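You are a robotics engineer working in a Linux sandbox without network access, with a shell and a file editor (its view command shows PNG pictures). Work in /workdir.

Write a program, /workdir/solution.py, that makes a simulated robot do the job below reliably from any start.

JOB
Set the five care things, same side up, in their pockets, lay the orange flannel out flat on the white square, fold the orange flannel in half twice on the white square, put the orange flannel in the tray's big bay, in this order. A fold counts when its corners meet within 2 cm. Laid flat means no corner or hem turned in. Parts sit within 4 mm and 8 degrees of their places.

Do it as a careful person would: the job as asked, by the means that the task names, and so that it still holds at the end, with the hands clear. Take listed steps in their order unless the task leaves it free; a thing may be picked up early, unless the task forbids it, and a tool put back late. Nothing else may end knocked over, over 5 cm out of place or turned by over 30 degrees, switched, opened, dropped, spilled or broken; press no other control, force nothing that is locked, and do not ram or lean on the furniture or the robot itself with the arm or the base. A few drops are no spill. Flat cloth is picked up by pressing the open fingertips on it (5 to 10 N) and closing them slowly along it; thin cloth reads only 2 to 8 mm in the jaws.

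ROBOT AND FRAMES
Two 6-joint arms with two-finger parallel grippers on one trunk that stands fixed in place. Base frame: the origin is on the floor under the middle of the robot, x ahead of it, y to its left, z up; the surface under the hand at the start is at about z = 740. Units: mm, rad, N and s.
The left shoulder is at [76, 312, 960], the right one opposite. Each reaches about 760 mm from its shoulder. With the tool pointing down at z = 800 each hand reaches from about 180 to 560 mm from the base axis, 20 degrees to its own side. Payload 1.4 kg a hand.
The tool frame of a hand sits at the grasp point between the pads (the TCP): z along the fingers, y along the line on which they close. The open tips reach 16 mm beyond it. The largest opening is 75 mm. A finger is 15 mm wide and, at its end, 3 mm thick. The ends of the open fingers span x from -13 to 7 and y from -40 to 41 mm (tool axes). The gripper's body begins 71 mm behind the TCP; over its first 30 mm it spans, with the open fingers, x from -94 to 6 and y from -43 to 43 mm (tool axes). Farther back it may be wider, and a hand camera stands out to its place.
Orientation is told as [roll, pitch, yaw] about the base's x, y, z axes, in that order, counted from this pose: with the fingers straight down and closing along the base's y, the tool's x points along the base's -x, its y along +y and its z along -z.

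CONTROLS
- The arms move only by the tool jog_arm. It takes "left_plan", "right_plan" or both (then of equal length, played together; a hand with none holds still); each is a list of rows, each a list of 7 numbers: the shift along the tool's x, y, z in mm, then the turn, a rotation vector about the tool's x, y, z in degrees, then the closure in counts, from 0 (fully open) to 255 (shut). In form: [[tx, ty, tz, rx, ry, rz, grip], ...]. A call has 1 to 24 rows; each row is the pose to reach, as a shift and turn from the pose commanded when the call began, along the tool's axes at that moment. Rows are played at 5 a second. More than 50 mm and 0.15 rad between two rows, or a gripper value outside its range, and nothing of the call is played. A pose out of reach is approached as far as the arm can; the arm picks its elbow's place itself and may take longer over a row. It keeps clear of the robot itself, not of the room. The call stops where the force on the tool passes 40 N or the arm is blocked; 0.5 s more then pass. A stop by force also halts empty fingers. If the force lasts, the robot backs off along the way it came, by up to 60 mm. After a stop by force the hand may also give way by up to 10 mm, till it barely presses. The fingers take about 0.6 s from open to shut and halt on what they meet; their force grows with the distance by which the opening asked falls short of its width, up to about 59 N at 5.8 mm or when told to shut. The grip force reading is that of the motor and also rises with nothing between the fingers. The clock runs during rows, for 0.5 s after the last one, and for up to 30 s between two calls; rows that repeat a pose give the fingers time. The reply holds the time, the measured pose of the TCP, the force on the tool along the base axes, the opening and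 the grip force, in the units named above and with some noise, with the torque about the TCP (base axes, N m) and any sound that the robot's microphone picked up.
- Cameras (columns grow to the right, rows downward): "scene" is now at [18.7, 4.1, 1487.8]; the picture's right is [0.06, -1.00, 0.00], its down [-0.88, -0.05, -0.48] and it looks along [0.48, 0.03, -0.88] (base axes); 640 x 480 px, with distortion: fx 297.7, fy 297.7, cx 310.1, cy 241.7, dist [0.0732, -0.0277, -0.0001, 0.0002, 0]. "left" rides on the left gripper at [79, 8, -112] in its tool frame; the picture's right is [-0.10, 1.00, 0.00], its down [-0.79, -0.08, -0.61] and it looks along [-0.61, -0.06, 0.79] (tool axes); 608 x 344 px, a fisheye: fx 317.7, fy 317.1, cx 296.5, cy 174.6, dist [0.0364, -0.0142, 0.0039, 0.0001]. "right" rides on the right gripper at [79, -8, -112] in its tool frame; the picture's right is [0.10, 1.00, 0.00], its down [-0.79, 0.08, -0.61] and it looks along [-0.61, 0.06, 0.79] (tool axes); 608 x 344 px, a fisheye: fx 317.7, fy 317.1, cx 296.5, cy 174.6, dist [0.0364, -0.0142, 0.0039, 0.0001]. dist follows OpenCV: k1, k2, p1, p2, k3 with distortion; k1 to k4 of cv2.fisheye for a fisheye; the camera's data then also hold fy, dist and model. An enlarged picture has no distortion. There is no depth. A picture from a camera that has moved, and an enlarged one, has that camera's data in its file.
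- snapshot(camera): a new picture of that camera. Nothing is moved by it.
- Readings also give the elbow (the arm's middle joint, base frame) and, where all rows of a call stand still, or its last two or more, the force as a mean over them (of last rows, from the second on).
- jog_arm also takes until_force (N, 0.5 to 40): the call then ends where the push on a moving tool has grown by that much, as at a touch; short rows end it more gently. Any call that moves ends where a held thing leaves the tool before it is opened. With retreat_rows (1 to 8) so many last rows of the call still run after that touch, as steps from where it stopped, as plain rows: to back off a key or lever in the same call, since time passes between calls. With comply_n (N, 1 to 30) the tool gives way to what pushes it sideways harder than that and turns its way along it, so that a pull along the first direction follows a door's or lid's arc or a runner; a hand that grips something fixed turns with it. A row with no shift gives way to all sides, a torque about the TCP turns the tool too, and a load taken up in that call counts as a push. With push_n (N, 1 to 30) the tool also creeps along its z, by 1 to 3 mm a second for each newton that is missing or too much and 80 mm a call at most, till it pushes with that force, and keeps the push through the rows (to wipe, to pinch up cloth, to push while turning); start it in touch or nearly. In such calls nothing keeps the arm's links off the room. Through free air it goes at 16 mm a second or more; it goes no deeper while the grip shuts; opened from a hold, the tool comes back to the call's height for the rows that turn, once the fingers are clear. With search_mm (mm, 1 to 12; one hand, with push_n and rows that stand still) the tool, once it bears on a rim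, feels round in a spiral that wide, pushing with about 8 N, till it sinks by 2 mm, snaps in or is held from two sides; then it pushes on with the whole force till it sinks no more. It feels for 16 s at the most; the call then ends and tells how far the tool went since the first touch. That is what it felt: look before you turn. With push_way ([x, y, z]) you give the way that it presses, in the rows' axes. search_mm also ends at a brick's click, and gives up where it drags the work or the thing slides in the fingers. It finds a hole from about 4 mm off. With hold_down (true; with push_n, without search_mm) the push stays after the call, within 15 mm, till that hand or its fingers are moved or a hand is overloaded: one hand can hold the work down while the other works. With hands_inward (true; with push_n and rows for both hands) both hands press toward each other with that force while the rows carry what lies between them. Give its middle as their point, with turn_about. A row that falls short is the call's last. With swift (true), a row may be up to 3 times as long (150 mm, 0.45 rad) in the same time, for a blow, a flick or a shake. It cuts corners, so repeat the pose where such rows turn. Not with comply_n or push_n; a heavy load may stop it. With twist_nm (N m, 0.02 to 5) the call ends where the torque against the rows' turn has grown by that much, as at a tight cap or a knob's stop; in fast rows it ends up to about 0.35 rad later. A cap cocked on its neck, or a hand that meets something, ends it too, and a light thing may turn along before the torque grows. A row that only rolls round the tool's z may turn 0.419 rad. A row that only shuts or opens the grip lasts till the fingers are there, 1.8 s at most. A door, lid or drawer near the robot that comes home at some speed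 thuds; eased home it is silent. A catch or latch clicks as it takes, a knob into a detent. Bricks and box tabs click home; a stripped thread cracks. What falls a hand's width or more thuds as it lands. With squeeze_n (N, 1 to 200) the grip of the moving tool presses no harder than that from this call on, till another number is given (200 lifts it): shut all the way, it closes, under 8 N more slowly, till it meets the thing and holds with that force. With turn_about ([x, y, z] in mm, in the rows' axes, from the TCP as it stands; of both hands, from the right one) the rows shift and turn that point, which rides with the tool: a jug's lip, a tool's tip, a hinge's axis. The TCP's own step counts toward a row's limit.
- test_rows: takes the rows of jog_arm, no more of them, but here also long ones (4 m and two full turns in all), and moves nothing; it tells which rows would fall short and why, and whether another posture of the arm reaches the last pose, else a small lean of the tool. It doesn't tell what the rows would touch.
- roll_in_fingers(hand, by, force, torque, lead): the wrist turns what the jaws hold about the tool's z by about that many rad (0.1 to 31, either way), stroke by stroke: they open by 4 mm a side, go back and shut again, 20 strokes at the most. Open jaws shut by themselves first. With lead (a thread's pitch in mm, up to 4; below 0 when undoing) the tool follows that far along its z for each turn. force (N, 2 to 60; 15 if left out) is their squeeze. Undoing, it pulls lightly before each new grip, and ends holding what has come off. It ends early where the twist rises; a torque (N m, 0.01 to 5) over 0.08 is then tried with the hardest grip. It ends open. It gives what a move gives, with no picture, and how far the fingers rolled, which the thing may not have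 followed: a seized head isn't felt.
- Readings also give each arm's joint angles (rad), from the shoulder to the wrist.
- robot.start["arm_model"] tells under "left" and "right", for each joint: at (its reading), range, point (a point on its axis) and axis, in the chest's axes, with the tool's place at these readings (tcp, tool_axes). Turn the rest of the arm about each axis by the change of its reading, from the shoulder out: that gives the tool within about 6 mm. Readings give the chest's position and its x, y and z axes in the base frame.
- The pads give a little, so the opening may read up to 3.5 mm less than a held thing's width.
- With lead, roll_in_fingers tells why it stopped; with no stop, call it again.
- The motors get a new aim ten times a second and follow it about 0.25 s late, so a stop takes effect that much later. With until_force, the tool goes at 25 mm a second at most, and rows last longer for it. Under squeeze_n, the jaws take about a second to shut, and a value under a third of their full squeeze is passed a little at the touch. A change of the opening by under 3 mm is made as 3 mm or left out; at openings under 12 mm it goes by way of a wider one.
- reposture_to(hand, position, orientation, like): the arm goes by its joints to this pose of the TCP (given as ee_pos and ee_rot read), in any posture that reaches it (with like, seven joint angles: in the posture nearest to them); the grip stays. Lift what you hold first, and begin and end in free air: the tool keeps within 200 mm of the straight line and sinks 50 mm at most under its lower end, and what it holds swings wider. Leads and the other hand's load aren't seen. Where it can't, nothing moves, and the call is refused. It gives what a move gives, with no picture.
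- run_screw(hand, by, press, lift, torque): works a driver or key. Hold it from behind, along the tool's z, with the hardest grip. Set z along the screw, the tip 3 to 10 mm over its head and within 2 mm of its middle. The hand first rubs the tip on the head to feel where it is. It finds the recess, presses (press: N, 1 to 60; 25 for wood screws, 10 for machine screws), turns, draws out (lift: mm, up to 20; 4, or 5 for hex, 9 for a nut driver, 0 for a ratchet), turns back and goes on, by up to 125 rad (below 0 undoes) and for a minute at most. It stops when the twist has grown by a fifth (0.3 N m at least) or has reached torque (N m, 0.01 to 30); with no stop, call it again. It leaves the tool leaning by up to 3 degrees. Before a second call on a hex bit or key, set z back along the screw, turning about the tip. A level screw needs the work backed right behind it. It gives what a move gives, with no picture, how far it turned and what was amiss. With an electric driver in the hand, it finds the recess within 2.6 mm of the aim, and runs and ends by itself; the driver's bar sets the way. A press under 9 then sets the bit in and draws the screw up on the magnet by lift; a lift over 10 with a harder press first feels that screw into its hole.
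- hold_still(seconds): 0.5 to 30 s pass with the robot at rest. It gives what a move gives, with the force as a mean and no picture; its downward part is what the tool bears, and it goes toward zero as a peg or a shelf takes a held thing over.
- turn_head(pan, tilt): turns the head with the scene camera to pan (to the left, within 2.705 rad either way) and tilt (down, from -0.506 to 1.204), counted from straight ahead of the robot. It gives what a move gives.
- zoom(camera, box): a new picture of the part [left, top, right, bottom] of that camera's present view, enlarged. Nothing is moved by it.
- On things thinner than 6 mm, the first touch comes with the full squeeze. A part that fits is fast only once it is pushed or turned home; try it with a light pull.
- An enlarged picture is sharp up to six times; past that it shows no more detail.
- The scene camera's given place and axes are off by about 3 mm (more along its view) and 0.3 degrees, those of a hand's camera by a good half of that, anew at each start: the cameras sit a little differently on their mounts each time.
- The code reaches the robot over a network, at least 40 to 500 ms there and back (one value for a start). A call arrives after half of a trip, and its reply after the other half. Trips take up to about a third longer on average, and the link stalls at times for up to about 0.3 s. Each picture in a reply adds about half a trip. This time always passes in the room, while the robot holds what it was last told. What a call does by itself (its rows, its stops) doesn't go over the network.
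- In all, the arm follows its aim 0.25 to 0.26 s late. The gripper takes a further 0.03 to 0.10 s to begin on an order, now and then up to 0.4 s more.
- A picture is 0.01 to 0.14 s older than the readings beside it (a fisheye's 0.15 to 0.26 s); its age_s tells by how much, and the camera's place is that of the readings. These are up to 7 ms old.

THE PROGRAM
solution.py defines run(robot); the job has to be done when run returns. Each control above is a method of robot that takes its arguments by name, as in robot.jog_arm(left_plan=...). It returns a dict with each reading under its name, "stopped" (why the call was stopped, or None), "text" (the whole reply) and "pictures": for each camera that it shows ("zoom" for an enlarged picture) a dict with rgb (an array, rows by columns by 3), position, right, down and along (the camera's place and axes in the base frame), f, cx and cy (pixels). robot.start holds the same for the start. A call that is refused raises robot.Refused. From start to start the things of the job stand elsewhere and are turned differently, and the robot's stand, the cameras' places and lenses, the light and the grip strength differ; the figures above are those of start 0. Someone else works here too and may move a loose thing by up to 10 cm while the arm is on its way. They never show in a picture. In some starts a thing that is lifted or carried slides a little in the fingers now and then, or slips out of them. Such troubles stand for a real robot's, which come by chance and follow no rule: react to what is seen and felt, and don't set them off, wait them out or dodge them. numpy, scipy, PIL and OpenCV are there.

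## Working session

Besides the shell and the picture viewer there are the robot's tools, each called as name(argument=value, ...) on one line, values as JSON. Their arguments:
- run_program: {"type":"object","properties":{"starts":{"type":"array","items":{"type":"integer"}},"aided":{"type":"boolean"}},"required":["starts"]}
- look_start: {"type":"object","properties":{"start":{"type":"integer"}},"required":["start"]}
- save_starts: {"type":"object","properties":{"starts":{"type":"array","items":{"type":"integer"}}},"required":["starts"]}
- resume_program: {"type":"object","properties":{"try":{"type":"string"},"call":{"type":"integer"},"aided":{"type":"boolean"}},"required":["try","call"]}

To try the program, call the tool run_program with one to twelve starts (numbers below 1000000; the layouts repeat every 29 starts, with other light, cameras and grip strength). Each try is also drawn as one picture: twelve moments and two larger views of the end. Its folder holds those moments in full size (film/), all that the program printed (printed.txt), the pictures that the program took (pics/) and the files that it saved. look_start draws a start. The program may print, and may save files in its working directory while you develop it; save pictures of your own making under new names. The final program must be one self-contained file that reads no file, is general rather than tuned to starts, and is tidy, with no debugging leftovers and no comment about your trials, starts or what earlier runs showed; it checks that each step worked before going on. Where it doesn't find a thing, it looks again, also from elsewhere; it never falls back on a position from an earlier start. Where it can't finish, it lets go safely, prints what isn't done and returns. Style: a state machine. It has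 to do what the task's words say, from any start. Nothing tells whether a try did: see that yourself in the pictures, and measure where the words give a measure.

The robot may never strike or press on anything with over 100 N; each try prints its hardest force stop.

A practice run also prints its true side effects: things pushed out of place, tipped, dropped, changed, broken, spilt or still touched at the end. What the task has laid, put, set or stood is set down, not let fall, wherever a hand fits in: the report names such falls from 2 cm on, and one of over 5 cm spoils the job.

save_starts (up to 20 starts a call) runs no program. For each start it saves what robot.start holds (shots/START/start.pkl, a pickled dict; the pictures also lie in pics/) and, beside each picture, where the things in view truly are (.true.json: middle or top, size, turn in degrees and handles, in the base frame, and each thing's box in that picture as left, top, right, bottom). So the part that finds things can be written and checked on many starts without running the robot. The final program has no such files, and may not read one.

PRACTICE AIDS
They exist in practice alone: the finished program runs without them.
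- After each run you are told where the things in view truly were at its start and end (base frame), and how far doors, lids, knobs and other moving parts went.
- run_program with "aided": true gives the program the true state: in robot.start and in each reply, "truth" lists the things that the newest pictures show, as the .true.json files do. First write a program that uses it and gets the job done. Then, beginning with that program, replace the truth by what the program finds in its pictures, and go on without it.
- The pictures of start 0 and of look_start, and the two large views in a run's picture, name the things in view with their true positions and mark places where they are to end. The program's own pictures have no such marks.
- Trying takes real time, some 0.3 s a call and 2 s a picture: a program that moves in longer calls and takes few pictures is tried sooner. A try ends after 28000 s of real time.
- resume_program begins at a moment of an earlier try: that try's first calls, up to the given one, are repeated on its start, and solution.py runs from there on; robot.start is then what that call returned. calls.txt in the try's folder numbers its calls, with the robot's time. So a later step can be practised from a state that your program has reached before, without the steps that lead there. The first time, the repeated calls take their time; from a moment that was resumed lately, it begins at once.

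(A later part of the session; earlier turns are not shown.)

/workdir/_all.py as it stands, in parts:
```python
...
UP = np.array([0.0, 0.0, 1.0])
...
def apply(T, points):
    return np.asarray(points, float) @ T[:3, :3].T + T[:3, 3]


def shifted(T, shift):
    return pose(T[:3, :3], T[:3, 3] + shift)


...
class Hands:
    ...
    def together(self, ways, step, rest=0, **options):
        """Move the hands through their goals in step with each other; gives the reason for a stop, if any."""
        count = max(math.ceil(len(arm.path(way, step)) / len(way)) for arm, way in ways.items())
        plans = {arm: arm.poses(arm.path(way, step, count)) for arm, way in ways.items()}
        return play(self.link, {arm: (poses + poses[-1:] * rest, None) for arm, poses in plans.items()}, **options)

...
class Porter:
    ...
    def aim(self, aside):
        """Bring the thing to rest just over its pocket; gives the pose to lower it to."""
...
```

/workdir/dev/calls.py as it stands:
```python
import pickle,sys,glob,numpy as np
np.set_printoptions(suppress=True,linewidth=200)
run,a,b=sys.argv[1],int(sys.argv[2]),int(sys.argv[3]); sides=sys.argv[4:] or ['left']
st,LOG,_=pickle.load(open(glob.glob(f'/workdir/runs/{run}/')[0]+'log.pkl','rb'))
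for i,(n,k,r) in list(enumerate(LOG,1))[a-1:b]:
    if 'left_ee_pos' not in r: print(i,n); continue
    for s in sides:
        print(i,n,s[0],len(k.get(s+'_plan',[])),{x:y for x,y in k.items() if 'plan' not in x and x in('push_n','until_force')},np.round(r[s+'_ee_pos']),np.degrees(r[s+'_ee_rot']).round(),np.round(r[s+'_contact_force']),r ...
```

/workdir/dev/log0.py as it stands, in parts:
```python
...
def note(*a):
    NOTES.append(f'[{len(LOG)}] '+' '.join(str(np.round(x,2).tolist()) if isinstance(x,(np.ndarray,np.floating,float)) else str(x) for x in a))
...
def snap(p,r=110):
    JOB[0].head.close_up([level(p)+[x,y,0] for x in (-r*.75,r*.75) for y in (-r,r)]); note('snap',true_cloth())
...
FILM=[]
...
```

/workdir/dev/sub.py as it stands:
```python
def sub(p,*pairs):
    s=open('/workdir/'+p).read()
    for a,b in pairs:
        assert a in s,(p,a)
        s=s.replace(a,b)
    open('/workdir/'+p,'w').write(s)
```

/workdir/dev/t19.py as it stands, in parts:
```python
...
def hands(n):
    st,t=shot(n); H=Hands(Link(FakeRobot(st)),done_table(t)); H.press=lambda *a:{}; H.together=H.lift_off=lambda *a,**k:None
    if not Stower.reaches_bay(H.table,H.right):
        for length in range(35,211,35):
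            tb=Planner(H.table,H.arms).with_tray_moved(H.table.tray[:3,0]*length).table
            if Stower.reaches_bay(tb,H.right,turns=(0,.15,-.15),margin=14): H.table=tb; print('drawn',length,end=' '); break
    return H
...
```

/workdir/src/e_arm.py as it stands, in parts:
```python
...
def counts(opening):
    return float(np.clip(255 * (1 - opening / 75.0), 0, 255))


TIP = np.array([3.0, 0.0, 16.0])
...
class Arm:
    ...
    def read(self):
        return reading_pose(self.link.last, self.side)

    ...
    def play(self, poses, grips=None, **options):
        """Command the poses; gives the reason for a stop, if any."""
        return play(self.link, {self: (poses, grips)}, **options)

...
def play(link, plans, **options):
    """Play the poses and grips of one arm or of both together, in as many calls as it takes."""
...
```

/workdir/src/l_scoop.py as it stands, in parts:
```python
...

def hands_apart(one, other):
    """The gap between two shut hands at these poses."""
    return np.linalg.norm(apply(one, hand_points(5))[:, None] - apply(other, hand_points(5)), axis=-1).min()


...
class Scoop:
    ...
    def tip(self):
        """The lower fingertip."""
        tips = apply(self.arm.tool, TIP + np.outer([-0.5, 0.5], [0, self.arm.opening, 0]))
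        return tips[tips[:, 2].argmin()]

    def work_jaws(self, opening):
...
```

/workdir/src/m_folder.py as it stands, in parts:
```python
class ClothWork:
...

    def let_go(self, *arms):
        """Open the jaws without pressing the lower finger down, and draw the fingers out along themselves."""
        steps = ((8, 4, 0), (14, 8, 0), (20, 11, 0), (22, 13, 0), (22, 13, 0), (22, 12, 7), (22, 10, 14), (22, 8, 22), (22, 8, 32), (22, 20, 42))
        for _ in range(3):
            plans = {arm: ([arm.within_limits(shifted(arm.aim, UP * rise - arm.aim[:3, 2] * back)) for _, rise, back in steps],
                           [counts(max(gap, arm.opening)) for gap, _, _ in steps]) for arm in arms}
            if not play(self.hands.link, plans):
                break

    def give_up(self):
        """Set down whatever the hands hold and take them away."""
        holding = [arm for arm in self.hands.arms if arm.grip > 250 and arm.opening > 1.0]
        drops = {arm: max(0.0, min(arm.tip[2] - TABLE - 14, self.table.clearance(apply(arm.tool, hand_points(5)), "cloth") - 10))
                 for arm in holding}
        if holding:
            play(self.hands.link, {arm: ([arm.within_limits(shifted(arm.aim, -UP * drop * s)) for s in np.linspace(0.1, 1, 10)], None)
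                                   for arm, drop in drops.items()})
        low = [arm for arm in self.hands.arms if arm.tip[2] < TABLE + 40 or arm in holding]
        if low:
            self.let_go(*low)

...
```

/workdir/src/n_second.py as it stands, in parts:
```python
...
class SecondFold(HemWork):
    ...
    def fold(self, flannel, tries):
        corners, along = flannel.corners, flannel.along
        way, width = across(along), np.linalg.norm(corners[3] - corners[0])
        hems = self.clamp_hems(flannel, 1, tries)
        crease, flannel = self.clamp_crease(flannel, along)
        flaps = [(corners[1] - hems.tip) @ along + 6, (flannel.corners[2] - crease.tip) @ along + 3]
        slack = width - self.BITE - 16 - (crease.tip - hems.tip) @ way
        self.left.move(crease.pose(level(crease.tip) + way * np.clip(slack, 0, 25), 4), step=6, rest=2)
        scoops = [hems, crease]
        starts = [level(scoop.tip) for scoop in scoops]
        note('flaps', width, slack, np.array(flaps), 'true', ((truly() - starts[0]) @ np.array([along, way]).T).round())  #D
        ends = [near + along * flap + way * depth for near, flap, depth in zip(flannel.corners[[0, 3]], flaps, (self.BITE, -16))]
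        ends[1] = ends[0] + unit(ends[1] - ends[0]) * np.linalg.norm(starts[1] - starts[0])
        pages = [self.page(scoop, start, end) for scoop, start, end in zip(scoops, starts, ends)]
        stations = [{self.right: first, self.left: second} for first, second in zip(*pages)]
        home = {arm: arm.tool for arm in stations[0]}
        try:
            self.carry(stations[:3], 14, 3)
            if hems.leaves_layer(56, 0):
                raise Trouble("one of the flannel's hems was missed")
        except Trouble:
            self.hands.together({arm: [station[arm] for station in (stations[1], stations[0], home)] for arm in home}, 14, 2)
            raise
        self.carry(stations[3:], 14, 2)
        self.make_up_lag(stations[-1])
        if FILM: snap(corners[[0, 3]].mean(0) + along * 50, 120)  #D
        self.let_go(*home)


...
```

View /workdir/v/o1.png

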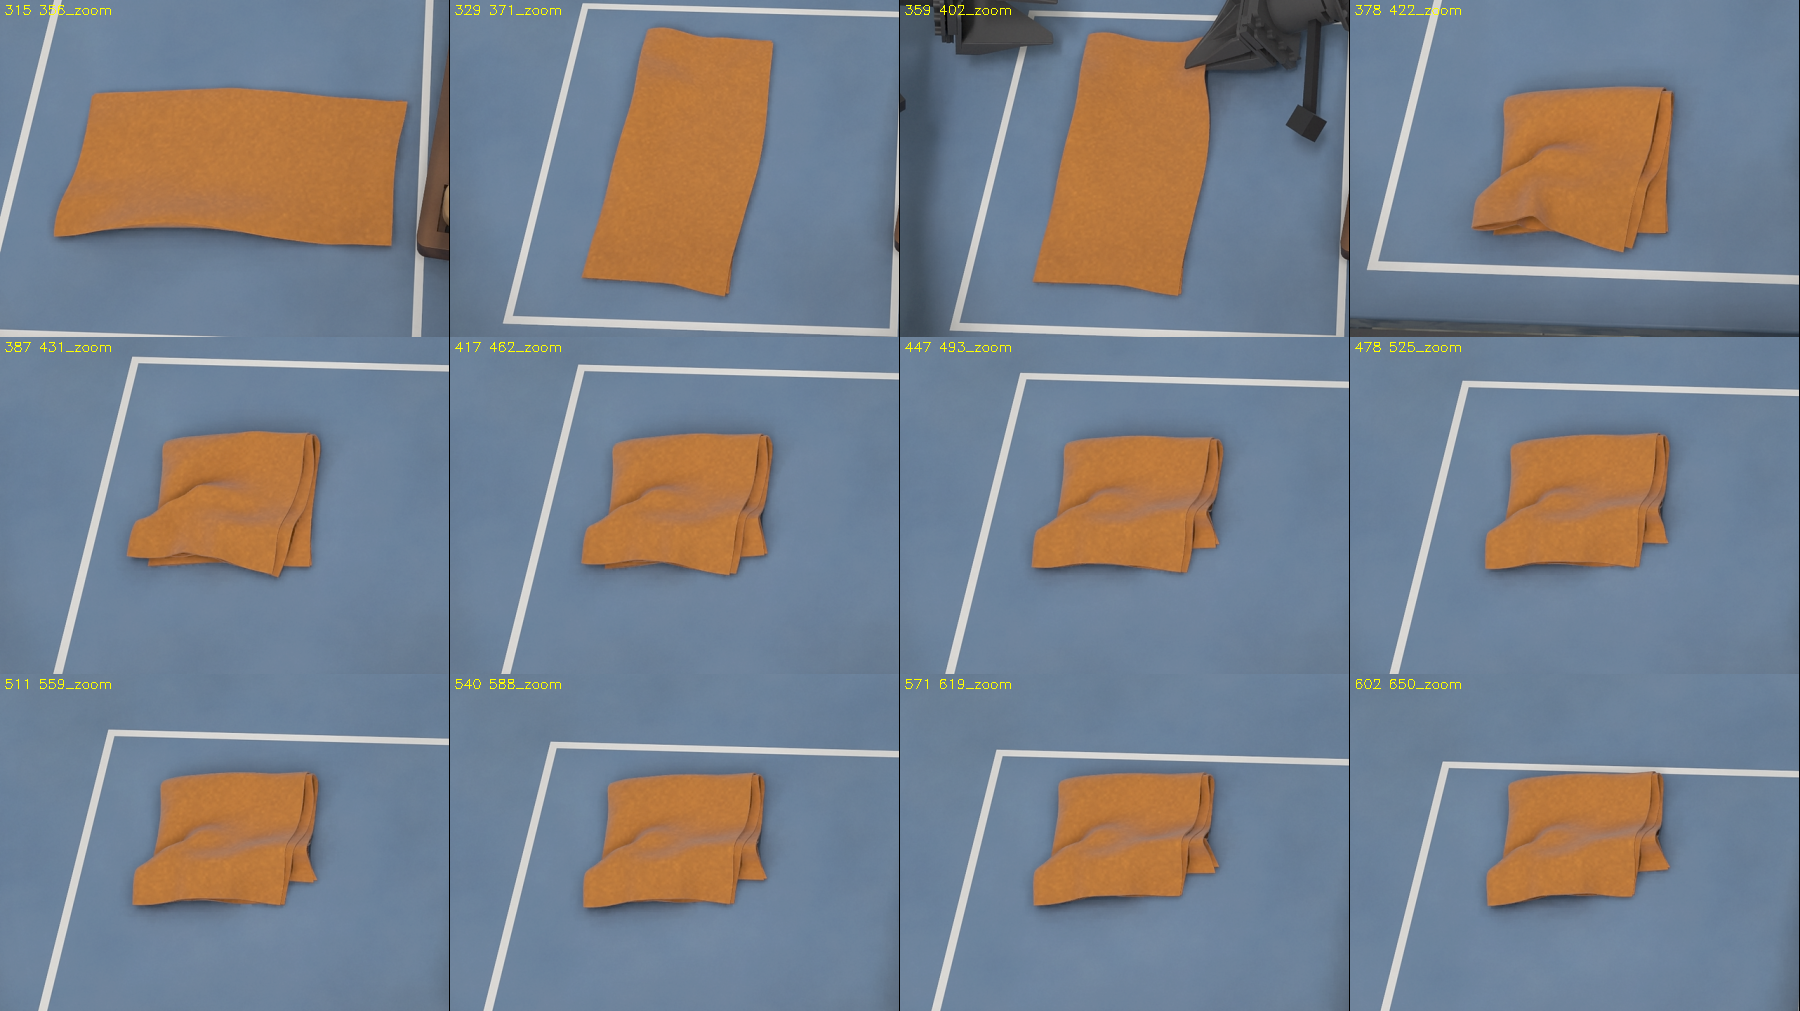

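View /workdir/v/o.png

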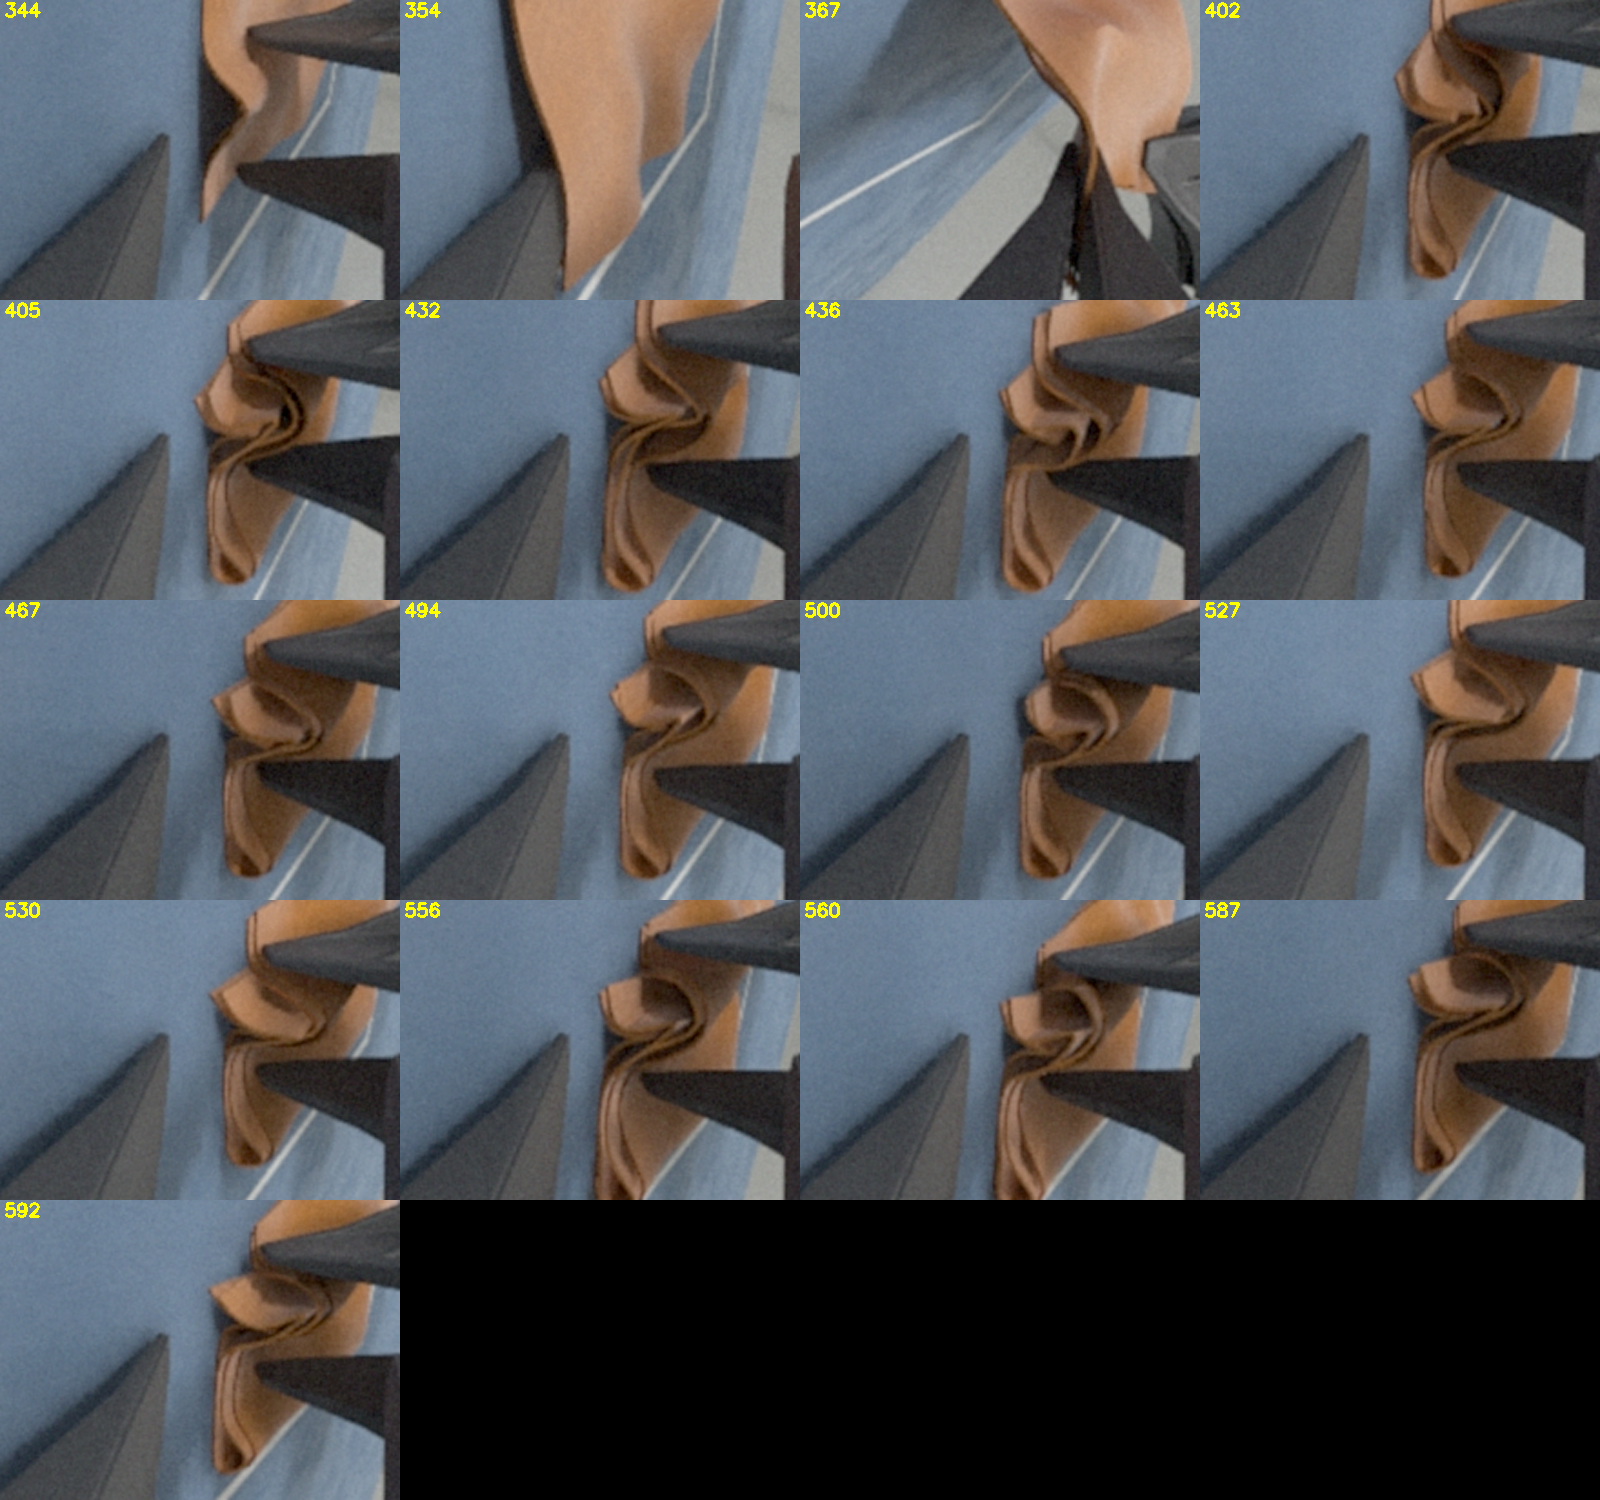

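```bash
cd /workdir && for r in 141_start22 141_start3 148_start128 149_start128 150_start128 159_start116 161_start149 162_start156 163_start164; do echo $r; grep -E "\] flannel|flaps|snap|held" runs/$r/notes.txt | grep -B1 -A4 flaps | sed 's/\.0//g; s/\] \[[-0-9, ]*\] 1[0-9][0-9]/]/' | grep -v "^--" | cut -c1-175 | head -5; done; for s in right left; do python3 dev/calls.py 163_start164 364 372 $s | cut -c1-130; done; grep page runs/163_start164/notes.txt; grep -n "FINGER_\|def hand_points" -A12 src/e_arm.py src/d_shapes.py | head -40
```

```text
141_start22
[417] flannel [[282, 45], [534, 87], [520, 205], [270, 170]] TRUE1 gaps [2, -1] [1, 0] at [[278, 42, 741], [529, 79, 751]]
[423] flaps 125.49 6.72 [22.16, 14.14] true [[-228, -22], [-226, -23], [27, -18], [26, -18]]
[428] held [1.3, -1.76, 3.99] [-3.76, 9.38, -5.7] [0.85, 2.21, 11.26] [3.32, -5.53, 11.93]
[437] flannel [[268, 52], [397, 61], [367, 184], [259, 174]] TRUE2 max 14 rel [0, -1] [-11, 5] [-10, 9] at [275, 43, 741]
[448] flannel [[275, 108], [392, 144], [377, 245], [254, 229]] TRUE2 max 14 rel [-1, 0] [7, 12] [9, 10] at [245, 215, 741]
141_start3
[415] flannel [[284, 69], [539, 112], [521, 227], [272, 193]] TRUE1 gaps [2, -3] [3, 2] at [[281, 71, 741], [529, 106, 755]]
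[424] flaps 125.41 11.21 [23.78, 11.79] true [[-221, -21], [-220, -24], [32, -13], [29, -14]]
[429] held [0.14, -2.8, 0.41] [-3.76, 7.28, -3.15] [1.21, 1.77, 12.69] [3.24, -2.63, 12.14]
[438] flannel [[279, 63], [404, 74], [374, 199], [262, 185]] TRUE2 max 8 rel [1, -3] [-2, 1] [-4, 2] at [278, 65, 741]
[449] flannel [[289, 148], [414, 165], [409, 278], [281, 264]] TRUE2 max 10 rel [-3, -1] [4, 6] [1, 3] at [283, 266, 741]
148_start128
[395] flannel [[290, 28], [539, 89], [513, 209], [267, 149]] 
[401] flaps 124.14 5.7 [26.48, 14.19] true [[-515, 23], [-515, 23], [-515, 23], [-515, 23]]
[406] held [1.98, -14, 4.81] [-2.16, 5.44, -27] [0.13, 1.38, 13.11] [2.34, -0.58, 7.8]
[415] flannel [[286, 30], [417, 61], [376, 174], [263, 153]] 
[446] flannel [[279, 32], [404, 50], [379, 169], [265, 162]] 
149_start128
[102] flannel [[290, 54], [538, 79], [545, 192], [290, 180]] TRUE1 gaps [-3, 2] [11, -22] at [[291, 55, 741], [525, 91, 742]]
[110] flaps 124.36 1.76 [31.5, 15.38] true [[-211, -31], [-214, -29], [34, -17], [23, 5]]
[116] held [2.21, -3.44, -0.25] [44, 5.47, -2.74]
[118] snap TRUE2 max 37 rel [-3, 2] [12, 6] [17, 30] at [289, 56, 741]
[127] flannel [[285, 57], [411, 52], [405, 176], [291, 181]] TRUE2 max 32 rel [-4, 2] [6, 4] [13, 25] at [289, 56, 741]
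150_start128
[50] flannel [[276, 59], [530, 84], [529, 192], [278, 185]] TRUE1 gaps [-4, 2] [-3, -2] at [[276, 61, 741], [529, 75, 755]]
[57] flaps 124.68 7.48 [32.82, 11.69] true [[-214, -33], [-218, -31], [36, -19], [39, -17]]
[61] held [2.1, -2.82, 2.27] [1.4, 8.13, -3.83]
[63] snap TRUE2 max 20 rel [-4, 2] [7, 2] [-2, 8] at [276, 60, 742]
[72] flannel [[272, 58], [400, 57], [385, 186], [270, 179]] TRUE2 max 9 rel [-4, 2] [5, 1] [1, 3] at [277, 56, 741]
159_start116
[75] flannel [[275, 141], [503, 141], [534, 259], [285, 268]] TRUE1 gaps [0, -2] [3, -8] at [[272, 140, 741], [523, 142, 754]]
[81] flaps 124.65 10.63 [28.23, 11.41] true [[-223, -37], [-223, -39], [31, -29], [27, -21]]
[85] held [-2.97, -6.79, -3.79] [-2, 5.99, -1.31]
[94] flannel [[283, 106], [400, 132], [364, 247], [249, 221]] TRUE2 max 11 rel [-1, -3] [-2, -9] [-6, 1] at [282, 110, 741]
[127] held [-6.32, -6.51, -1.56]
161_start149
[424] flannel [[259, 160], [498, 165], [519, 279], [269, 288]] 
[431] flaps 125.94 10.19 [25.91, 11.96] true [[-480, -207], [-480, -207], [-480, -207], [-480, -207]]
[435] held [-3.65, -4.59, -1.54] [0, 13.19, -58]
[444] flannel [[260, 134], [383, 149], [353, 265], [251, 261]] 
[479] held [0.33, -10.84, -35]
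162_start156
[318] flannel [[258, 145], [513, 156], [515, 275], [262, 270]] 
[324] flaps 124.33 -5.93 [285, 22.68] true [[-483, -174], [-483, -174], [-483, -174], [-483, -174]]
[328] held [0.72, -6.48, -49] [-4.15, 8.74, -5.43]
[337] flannel [[262, 109], [386, 146], [350, 261], [243, 235]] 
[366] flannel [[272, 107], [394, 142], [352, 257], [246, 226]] 
163_start164
[359] flannel [[274, 152], [533, 167], [534, 273], [280, 279]] 
[365] flaps 125.55 14.12 [32.38, 20.25] true [[-485, -205], [-485, -205], [-485, -205], [-485, -205]]
[369] held [0.4, -8.71, -3.98] [-1.65, 10.69, -3.48]
[378] flannel [[270, 127], [383, 133], [370, 263], [269, 268]] 
[387] flannel [[367, 160], [484, 167], [471, 294], [371, 304]] 
364 jog_arm r 0 {} [493. 171. 763.] [64. -3. -2.] [-1. -1.  3.] 2.5 
365 jog_arm r 0 {} [493. 171. 763.] [64. -3. -2.] [-2. -0.  4.] 2.5 
366 jog_arm r 15 {} [454. 171. 810.] [ 65. -38.  13.] [ 3.  3. -3.] 2.5 
367 snapshot
368 jog_arm r 24 {} [356. 173. 831.] [-47. -54. 142.] [ 2.  3. -2.] 2.5 
369 jog_arm r 23 {} [299. 179. 774.] [-59.   2. 178.] [1. 1. 1.] 2.5 
370 jog_arm r 4 {} [300. 175. 776.] [-60.   3. 179.] [-1.  6.  3.] 2.5 
371 jog_arm r 10 {} [299. 128. 800.] [-56.   2. 177.] [ 0.  0. -2.] 22.4 
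372 jog_arm r 24 {} [ 424. -443.  871.] [ -9. -17.  33.] [-0. -0. -2.] 22.4 
364 jog_arm l 3 {} [513. 267. 754.] [-64.  -0.  14.] [2. 1. 0.] 2.5 
365 jog_arm l 4 {} [512. 276. 756.] [-63.  -0.  14.] [ 2. -1. -0.] 2.5 
366 jog_arm l 15 {} [465. 273. 814.] [-66. -42.  -2.] [ 0. -2. -1.] 2.5 
367 snapshot
368 jog_arm l 24 {} [352. 266. 837.] [  31.  -69. -103.] [-0. -0. -1.] 2.5 
369 jog_arm l 23 {} [294. 252. 763.] [  35.  -30. -119.] [-2. -1.  6.] 2.5 
370 jog_arm l 4 {} [294. 257. 763.] [  36.  -31. -120.] [-1. -7.  5.] 2.5 
371 jog_arm l 10 {} [269. 299. 801.] [  25.  -33. -104.] [-0. -0. -1.] 22.7 
372 jog_arm l 0 {} [269. 300. 801.] [  25.  -33. -104.] [ 0. -0. -2.] 22.7 
[365] page right 0.15 0.1 0
[365] page right 0.1 0.0 0
[365] page left 0.05 0.1 0
[365] page left 0.35 0.8 0.2
```

```bash
cd /workdir && python3 - <<'E'
exec(open('/workdir/dev/sub.py').read())
s=open('src/m_folder.py').read()
a=s.index('    def let_go(self'); b=s.index('    def give_up(self')
s=s[:a]+'''    def let_go(self, *arms):
        """One hand after the other opens its jaws, raises the lower finger off what lies beneath, and draws the fingers out."""
        for arm in arms:
            height = lower_tip(arm)[2] + 3
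            for _ in range(3):
                gaps = np.maximum([8, 13, 18, 18, 18], arm.opening)
                if not arm.play([shifted(arm.aim, UP * (gap - arm.opening) * 0.7) for gap in gaps], [counts(gap) for gap in gaps]):
                    break
            for more in range(1, 7):
                note('raise', arm.side, height - lower_tip(arm)[2], arm.force)  #D
                if lower_tip(arm)[2] > height - 1:
                    break
                arm.play([shifted(arm.aim, UP * min(8, height - lower_tip(arm)[2] + more))] * 2)
            if FILM[1:]: snap(arm.tip, 120)  #D
            self.hands.together({arm: [shifted(arm.aim, UP * rise - arm.aim[:3, 2] * back) for rise, back in ((0, 32), (10, 42))]}, 8)
            if FILM: snap(arm.tip, 120)  #D

'''+s[b:]
s=s.replace('''            self.hands.together({arm: [shifted(arm.aim, UP * rise - arm.aim[:3, 2] * back) for rise, back in ((0, 32), (10, 42))]}, 8)
''','''            arm.play([shifted(arm.aim, UP * max(0, back - 30) - arm.aim[:3, 2] * back) for back in (7, 14, 22, 32, 42)])
''')
open('src/m_folder.py','w').write(s)
sub('src/l_scoop.py',
('''        """The lower fingertip."""
        tips = apply(self.arm.tool, TIP + np.outer([-0.5, 0.5], [0, self.arm.opening, 0]))
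        return tips[tips[:, 2].argmin()]
''','''        return lower_tip(self.arm)
'''),
('''def hands_apart(''','''def lower_tip(arm):
    tips = apply(arm.tool, TIP + np.outer([-0.5, 0.5], [0, arm.opening, 0]))
    return tips[tips[:, 2].argmin()]


def hands_apart('''))
sub('src/n_second.py',('np.linalg.norm(starts[1] - starts[0])','(np.linalg.norm(starts[1] - starts[0]) - 10)'))
E
grep -n "    def play" -A8 src/e_arm.py; grep -n "def within_limits" -A14 src/e_arm.py; cat dev/c3.py; grep -n "def snap" -A8 dev/log0.py; grep -n "checkpoint" runs/163_start164/notes.txt; grep -n "def stage" -A10 dev/log0.py; grep -n "home = \|let_go" src/n_second.py
```

```text
211:    def play(self, poses, grips=None, **options):
212-        """Command the poses; gives the reason for a stop, if any."""
213-        return play(self.link, {self: (poses, grips)}, **options)
214-
215-    def move(self, *goals, step=40.0, rest=0, lead=0.0, **options):
216-        path = self.path(goals, step, after=self.aim_joints() - lead)
217-        poses = self.poses([q + lead for q in path])
218-        return self.play(poses + poses[-1:] * rest, **options)
219-
266:    def within_limits(self, aim, margin=0.03):
267-        """The pose to command instead of one for which joints would have to pass their ends."""
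268-        q = self.kin.solve(aim, 0.7)
269-        return aim if q is None else self.kin.forward(np.clip(q, self.kin.range[:, 0] + margin, self.kin.range[:, 1] - margin))
270-
271-    def set_opening(self, opening, rows=1, rest=1, **options):
272-        grips = list(np.linspace(self.grip, counts(opening), rows + 1)[1:]) + [counts(opening)] * rest
273-        return self.play([self.aim] * len(grips), grips, **options)
274-
275-
276-def play(link, plans, **options):
277-    """Play the poses and grips of one arm or of both together, in as many calls as it takes."""
278-    length = max(len(poses) for poses, _ in plans.values())
279-    for first in range(0, length, 24):
280-        rows, ends = {}, {}
@guarded
def run(robot):
    j=job_at(robot,'154_start116/ck_fold_once.pkl'); STOP.append('look'); j.trims={"left": -2.5, "right": -0.5}; SEEN.add('fold_once')
    j.run(j.examine)
65:def snap(p,r=110):
66-    JOB[0].head.close_up([level(p)+[x,y,0] for x in (-r*.75,r*.75) for y in (-r,r)]); note('snap',true_cloth())
67-def variant(first):
68-    import glob,os
69-    return int(os.path.basename(sorted(glob.glob('/workdir/runs/*'))[-1])[:3])-first
70-def own():
71-    JOB[0].head.overview()
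72-    return np.array([x for x in last_truth() if 'orange' in x['name'] and 'own_corners' in x][0]['own_corners'])
73-def tipshot(arm,r=40):
278:[247] checkpoint spread 247
301:[288] checkpoint fold_once 288
317:[315] checkpoint fold_again 315
357:[378] checkpoint stow 378
100:def stage(job,state):
101-    n=state.__name__
102-    if n in ('spread','fold_once','fold_again','spin','stow') and n not in SEEN:
103-        SEEN.add(n); JOB[:]=[job]; keep=(job.retry,job.flannel,job.step); job.retry=job.flannel=job.step=None
104-        checkpoint(n); job.retry,job.flannel,job.step=keep
105-    if n in STOP: raise Halt(n)
106-def job_at(robot,pattern):
107-    j=resume_any(robot,pattern); j.retry=j.examine; return j
129:            self.let_go(self.left)
167:        home = {arm: arm.tool for arm in stations[0]}
178:        self.let_go(*home)
256:        self.let_go(self.right)
```

```bash
cd /workdir; cat src/m_folder.py; cat dev/c3.py; cat dev/mk.sh; wc -l src/*.py
```

```text
class ClothWork:
    """What all steps with the flannel have in common."""

    def __init__(self, hands, head):
        self.hands, self.head, self.table = hands, head, hands.table
        self.left, self.right = hands.arms
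        square = self.table.square
        yaw, middle = wrap(yaw_of(square), math.pi / 2), square[:3, 3]
        self.place = flat_pose(*(middle[:2] + np.clip([380, 130] - middle[:2], -14, 14)), yaw)

    def look(self):
        """The flannel from above."""
        rough = Flannel(self.head.overview(), 4.0)
        low, high = rough.outline.min(0) - 25, rough.outline.max(0) + 25
        flannel = Flannel(self.head.close_up([level([x, y]) for x in (low[0], high[0]) for y in (low[1], high[1])]))
        note('flannel', flannel.corners[:, :2].round(), [round(flannel.slack(p)) for p in ([0,1],[1,2],[2,3],[3,0],[0,2],[1,3])], round(flannel.area ** 0.5), true_cloth())  #D
        return flannel

    def clear(self, arm, tool):
        return hand_is_clear(self.table, arm, tool)

    def overhang(self, flannel):
        """How far the flannel sticks out of the square."""
        return np.abs(apply(inverse(self.table.square), flannel.corners)[:, :2]).max() - SQUARE_OUTER / 2

    def carry(self, stations, step, rest):
        """Take the held flannel through the stations, each a pose for every hand that holds it."""
        stopped = self.hands.together({arm: [station[arm] for station in stations] for arm in stations[0]}, step, rest)
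        for arm in stations[0]:
            if not 1.0 < arm.opening < 12:
                raise Trouble(f"the flannel is not in the {arm.side} hand")
        if stopped:
            raise Trouble(stopped)

    def make_up_lag(self, station):
        """Make up for what the hands have stayed behind the last station."""
        misses = {arm: apply(tool, TIP) - arm.tip for arm, tool in station.items()}
        note('held', *misses.values())  #D
        play(self.hands.link, {arm: ([arm.within_limits(shifted(arm.aim, miss * s)) for s in (0.5, 1, 1, 1)], None)
                               for arm, miss in misses.items()})

    def let_go(self, *arms):
        """One hand after the other opens its jaws, raises the lower finger off what lies beneath, and draws the fingers out."""
        for arm in arms:
            height = lower_tip(arm)[2] + 3
            for _ in range(3):
                gaps = np.maximum([8, 13, 18, 18, 18], arm.opening)
                if not arm.play([shifted(arm.aim, UP * (gap - arm.opening) * 0.7) for gap in gaps], [counts(gap) for gap in gaps]):
                    break
            for more in range(1, 7):
                note('raise', arm.side, height - lower_tip(arm)[2], arm.force)  #D
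                if lower_tip(arm)[2] > height - 1:
                    break
                arm.play([shifted(arm.aim, UP * min(8, height - lower_tip(arm)[2] + more))] * 2)
            if FILM[1:]: snap(arm.tip, 120)  #D
            arm.play([shifted(arm.aim, UP * max(0, back - 30) - arm.aim[:3, 2] * back) for back in (7, 14, 22, 32, 42)])
            if FILM: snap(arm.tip, 120)  #D

    def give_up(self):
        """Set down whatever the hands hold and take them away."""
        holding = [arm for arm in self.hands.arms if arm.grip > 250 and arm.opening > 1.0]
        drops = {arm: max(0.0, min(arm.tip[2] - TABLE - 14, self.table.clearance(apply(arm.tool, hand_points(5)), "cloth") - 10))
                 for arm in holding}
        if holding:
            play(self.hands.link, {arm: ([arm.within_limits(shifted(arm.aim, -UP * drop * s)) for s in np.linspace(0.1, 1, 10)], None)
                                   for arm, drop in drops.items()})
        low = [arm for arm in self.hands.arms if arm.tip[2] < TABLE + 40 or arm in holding]
        if low:
            self.let_go(*low)

    def stroke(self, arm, start, end, other=None):
        """The plainest way to draw the flannel from one point to another with the fingertips, clear of the other
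        hand's stroke; None if there is none."""
        options = itertools.product((0, 0.4, -0.4, 0.9, -0.9, 1.4, -1.4), np.arange(-0.3, 0.8, 0.1))
        for roll, tilt in sorted(options, key=lambda option: abs(option[0]) / 3 + abs(option[1])):
            yaw = arm.bearing((start + end) / 2) + roll
            if all(self.clear(arm, fingertips(point, height, yaw, tilt)) for point in (start, end) for height in (0, 50)):
                drag = Drag(arm, fingertips(start, 0, yaw, tilt), end - start, 5.0)
                if other is None or min(hands_apart(shifted(drag.tool, drag.shift * s), shifted(other.tool, other.shift * s))
                                        for s in (0, 1)) > 50:
                    return drag
        return None

    def swings(self, arm, points, turn):
        """The ways in which a hand can draw the flannel through the points while it turns with it, the plainest first."""
        shares = np.linspace(-0.5, 0.5, len(points))
        options = itertools.product(np.arange(-1.0, 1.1, 0.25), np.arange(0, 0.85, 0.1))
        for roll, tilt in sorted(options, key=lambda option: abs(option[0]) / 4 + option[1]):
            yaws = arm.bearing(points.mean(0)) + roll + 0.8 * turn * shares
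            tools = [fingertips(point, 0, yaw, tilt) for point, yaw in zip(points, yaws)]
            if all(self.clear(arm, tool) for tool in [*tools, shifted(tools[0], UP * 50), shifted(tools[-1], UP * 50)]):
                yield tools

    def swing_plan(self, holds, middle, place, turn, stretch):
        """For each hand the poses that turn the flannel, held at two points, and take its middle to the place; or None."""
        ways = []
        for arm, hold in zip(self.hands.arms, holds):
            points = [middle + (place - middle) * s + rot_z(turn * s) @ (hold - middle + unit(hold - middle) * stretch * s)
                      for s in np.linspace(0, 1, 6)]
            ways.append([(rank, tools, np.array([arm_line(arm, tool) for tool in tools]))
                         for rank, tools in enumerate(self.swings(arm, np.array(points), turn))])
        for (i, first, one), (k, second, other) in sorted(itertools.product(*ways), key=lambda pair: pair[0][0] + pair[1][0]):
            if np.linalg.norm(one[:, None] - other[:, :, None], axis=-1).min() > 98 and min(map(hands_apart, first, second)) > 42:
                note('swing', i, k, first[0][2, 2], second[0][2, 2], place)  #D
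                return {self.left: first, self.right: second}
        return None

    def swing(self, holds, middle, places, turn, stretch):
        """Press on the flannel with the fingertips of both hands and draw it round, to the first place that they reach."""
        ways = next(filter(None, (self.swing_plan(holds, middle, place, turn, stretch) for place in places)), None)
        if ways is None:
            raise Trouble("the flannel is out of reach")
        self.left.grip = self.right.grip = counts(5)
        self.draw_along(ways, 5)

    def draw_along(self, ways, force):
        """Press the fingertips on the flannel and take them through these poses."""
        push = self.hands.press({arm: way[0] for arm, way in ways.items()}, force, 12)
        self.hands.together({arm: [shifted(tool, UP * (arm.tip[2] - TABLE)) for tool in way[1:]] for arm, way in ways.items()}, 8, 3, **push)
        self.hands.lift_off(ways, 55)


class Spreader(ClothWork):
    """Lays the flannel out flat on the square."""

    def on_its_place(self, flannel, spare):
        """Whether it lies fairly straight and well on the square, give or take some spare."""
        return (self.overhang(flannel) < spare - 3 and np.linalg.norm(flannel.middle - self.place[:3, 3]) < 24 + spare
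                and abs(flannel.turn - yaw_of(self.place)) < 0.12 + spare / 200)

    def strokes(self, starts, ends):
        """Strokes of the right and the left hand, to be made together; None if they can't be."""
        first = self.stroke(self.right, starts[0], ends[0])
        second = first and self.stroke(self.left, starts[1], ends[1], first)
        return second and [first, second]

    def shortfalls(self, flannel):
        """How far out each corner has to go to reach its place."""
        return ((apply(self.place, Flannel.CORNERS * Flannel.SIDE) - flannel.corners) * flannel.outward).sum(1)

    def draw_to_place(self, flannel):
        """Draw a corner at either side toward its place on the square: those that have to lead."""
        starts, need = flannel.corners - flannel.outward * 24, self.shortfalls(flannel)
        ends = apply(self.place, Flannel.CORNERS * (Flannel.SIDE - 24 * math.sqrt(2)))
        right, left = need[:2].argmax(), 2 + need[2:].argmax()
        drags = self.strokes(starts[[right, left]], ends[[right, left]])
        single = drags or self.stroke(self.right, starts[right], ends[right]) or self.stroke(self.left, starts[left], ends[left])
        note('spread', right, left, drags is not None)  #D
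        if not single:
            raise Trouble("the flannel is out of reach")
        self.hands.draw(drags or [single], 4)

    def stretch(self, flannel):
        """Draw apart the two corners between which there is most slack. At the right side there is room for one hand only."""
        corners = flannel.corners
        for pair in sorted(([0, 2], [1, 3], [0, 1], [3, 2], [0, 3], [1, 2]), key=flannel.slack, reverse=True):
            starts = (corners - flannel.outward * 18)[pair]
            way = unit(corners[pair[1]] - corners[pair[0]]) * (flannel.slack(pair) + 13)
            if pair == [0, 1]:
                options = ([self.stroke(self.right, starts[i], starts[i] + way * (1.6 * i - 0.8))]
                           for i in np.argsort(-self.shortfalls(flannel)[:2]))
            else:
                options = (self.strokes(starts, starts + np.outer([-share, 1 - share], way)) for share in (0.5, 0.1, 0.9))
            for drags in options:
                if drags and drags[0]:
                    note('stretch', pair, flannel.slack(pair))  #D
                    return self.hands.draw(drags, 4)
        raise Trouble("the flannel is out of reach")


class FirstFold(ClothWork):
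    """Lifts the flannel by both ends of its middle line and lays it down doubled, the crease toward the robot."""

    PINCH_FORCE, HANG = 10, 145.0
    TOW = ((175, 122), (145, 105), (118, 93), (90, 78), (60, 57), (30, 32), (0, 6))

    def __init__(self, hands, head):
        super().__init__(hands, head)
        middle = self.table.square[:3, 3]
        self.crease = level([np.clip(330, middle[0] - 120, middle[0]), self.place[1, 3]])
        self.floor = {arm: 0.0 for arm in hands.arms}

    def pinch(self, tools):
        """Press the open fingertips on the flannel at these poses, close them together and lift a little."""
        for arm, tool in tools.items():
            self.hands.press({arm: tool}, self.PINCH_FORCE)
            self.floor[arm] = arm.tip[2] - TABLE
        for _ in range(4):
            rows = 1 + int(max(arm.opening - 7 for arm in tools) / 3.8)
            grips = {arm: list(np.linspace(counts(arm.opening), counts(7), max(1, rows) + 1)[1:]) for arm in tools}
            stopped = play(self.hands.link, {arm: ([arm.aim] * len(grips[arm]), grips[arm]) for arm in tools}, squeeze_n=200)
            note('pinched', *[arm.opening for arm in tools], stopped)  #D
            if not stopped:
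                break
            for arm in tools:
                arm.play([arm.aim] * 4, [counts(arm.opening)] * 4, push_n=self.PINCH_FORCE, push_way=arm.down())
        for arm in tools:
            arm.shut()
        self.hands.lift_off(tools, 25)

    def unpinch(self, *arms):
        """Set the ridge down again and smooth it out by opening the fingers on it."""
        self.hands.together({arm: [shifted(arm.tool, UP * (TABLE + self.floor[arm] + 2 - arm.tip[2]))] for arm in arms}, 8, 1)
        for arm in arms:
            arm.play([arm.aim] * 5, push_n=self.PINCH_FORCE, push_way=arm.down())
        play(self.hands.link, {arm: ([arm.aim] * 12, list(np.linspace(255, counts(60), 12))) for arm in arms})
        self.hands.lift_off(arms, 55)

    def side_corners(self, arm, near, far):
        """Where the hand's camera sees the two corners at its side of the flannel; None for one that doesn't show."""
        flannel, along = Flannel(arm.picture()), unit(far - near)
        seen = [flannel.corner(corner, sense * along + across(along) * arm.sign, 36) for corner, sense in ((near, -1), (far, 1))]
        note('corners', arm.side, [c is not None and (c - k)[:2].round(1).tolist() for c, k in zip(seen, (near, far))])  #D
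        return seen

    def unevenness(self, arm, near, far):
        """By how much the flannel's far half is longer than the near one, at the hand that has pinched it up."""
        way = unit(far - near)
        seen = self.side_corners(arm, near + way * 22, far - way * 22)
        lengths = [104.0 if corner is None else abs((corner - arm.tip) @ way) for corner in seen]
        note('uneven', lengths[1] - lengths[0], lengths, arm.opening)  #D
        return lengths[1] - lengths[0]

    def holding(self, arm, point, height, yaw, tilt, lean=0.0):
        """A hand's pose on the ridge. It leans as told, or by more if its reach demands that."""
        tools = [fingertips(point, height + self.floor[arm], yaw, tilt, lean + math.copysign(more, lean))
                 for more in np.arange(0, 0.6, 0.04)]
        return next((tool for tool in tools if arm.comfortable(tool)), tools[0])

    def double(self, tilts, yaw):
        """Lift the pinched ridge till the halves hang together, and tow them down so that it becomes the crease.
        tilts: each hand's at the first and at the last; the hands head along the ridge."""
        tips = np.array([level(arm.tip) for arm in tilts])
        middle, span = tips.mean(0), np.linalg.norm(tips[0] - tips[1]) * 1.025
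        crease, trailing, last_yaw = self.crease, self.place[:3, 0], yaw_of(self.place) + math.pi / 2
        top = crease + trailing * self.TOW[0][0]

        def station(point, height, share, lean):
            heading = yaw + (last_yaw - yaw) * share
            return {arm: self.holding(arm, point + toward(heading) * arm.sign * span / 2, height, heading,
                                      first + (last - first) * share, -lean) for arm, (first, last) in tilts.items()}

        self.carry([station(middle, self.HANG, 0, 0)], 14, 1)
        note('hang', *[arm.opening for arm in tilts])  #D
        self.carry([station(middle + (top - middle) * s, self.HANG, s, 0.25 * s) for s in np.linspace(0.2, 1, 5)], 14, 4)
        self.carry([station(crease + trailing * run, height, 1, 0.55 - 0.3 * run / self.TOW[0][0]) for run, height in self.TOW], 10, 2)
        for _ in range(3):
            if not play(self.hands.link, {arm: ([arm.aim] * 6, [counts(gap) for gap in (8, 15, 22, 30, 30, 30)]) for arm in tilts}):
                break
        self.hands.together({arm: [shifted(arm.tool, UP * 52 - trailing * 20)] for arm in tilts}, 10)

    def fold(self, flannel, gape, tolerance, trims):
        """trims: how far beyond the middle each hand pinches; they are corrected after an uneven pinch."""
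        left, right, corners = self.left, self.right, flannel.corners
        yaw = angle_of(corners[2:].sum(0) - corners[:2].sum(0))
        sides = {right: corners[[0, 1]], left: corners[[3, 2]]}
        insets = {arm: toward(yaw) * inset - across(toward(yaw)) * trims[arm.side] for arm, inset in ((right, 15), (left, -19))}
        end = sides[right].mean(0) + insets[right]
        tilts = {right: (right.least_tilt([end, level(end, 135)], yaw, least=0.25) or 0.6, 0.25), left: (-0.1, 0.0)}

        def tools(height):
            return {arm: fingertips(sides[arm].mean(0) + insets[arm], height, yaw, tilts[arm][0]) for arm in sides}

        left.grip = right.grip = counts(gape)
        self.hands.travel(tools(55), 4)
        for arm in sides:
            near, far = self.side_corners(arm, *sides[arm])
            if near is None or far is None:
                raise Trouble("the flannel is not where it was")
            sides[arm] = np.array([near, far])
        self.pinch(tools(0))
        uneven = {arm: self.unevenness(arm, *sides[arm]) for arm in sides}
        if any(not 1.0 < arm.opening < 3.6 or abs(uneven[arm]) > tolerance for arm in sides):
            for arm in sides:
                trims[arm.side] += np.clip(uneven[arm] / 6, -3, 3)
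            self.unpinch(left, right)
            raise Trouble("the flannel was not pinched up evenly")
        self.double(tilts, angle_of(left.tip - right.tip))
@guarded
def run(robot):
    j=job_at(robot,'154_start116/ck_fold_once.pkl'); STOP.append('look'); j.trims={"left": -2.5, "right": -0.5}; SEEN.add('fold_once')
    j.run(j.examine)
#!/bin/bash
cd /workdir; (for f in src/[a-y]_*.py; do cat $f; echo; echo; done; for f in "$@"; do cat $f; echo; done) > solution.py
python3 -m py_compile solution.py
   119 src/a_geom.py
    79 src/b_kin.py
   174 src/c_edges.py
   122 src/d_shapes.py
   309 src/e_arm.py
   200 src/f_scene.py
   372 src/g_plan.py
   123 src/h_survey.py
   174 src/i_hands.py
   213 src/j_porter.py
   103 src/k_flannel.py
   165 src/l_scoop.py
   278 src/m_folder.py
   271 src/n_second.py
   211 src/z_main.py
  2913 total
```

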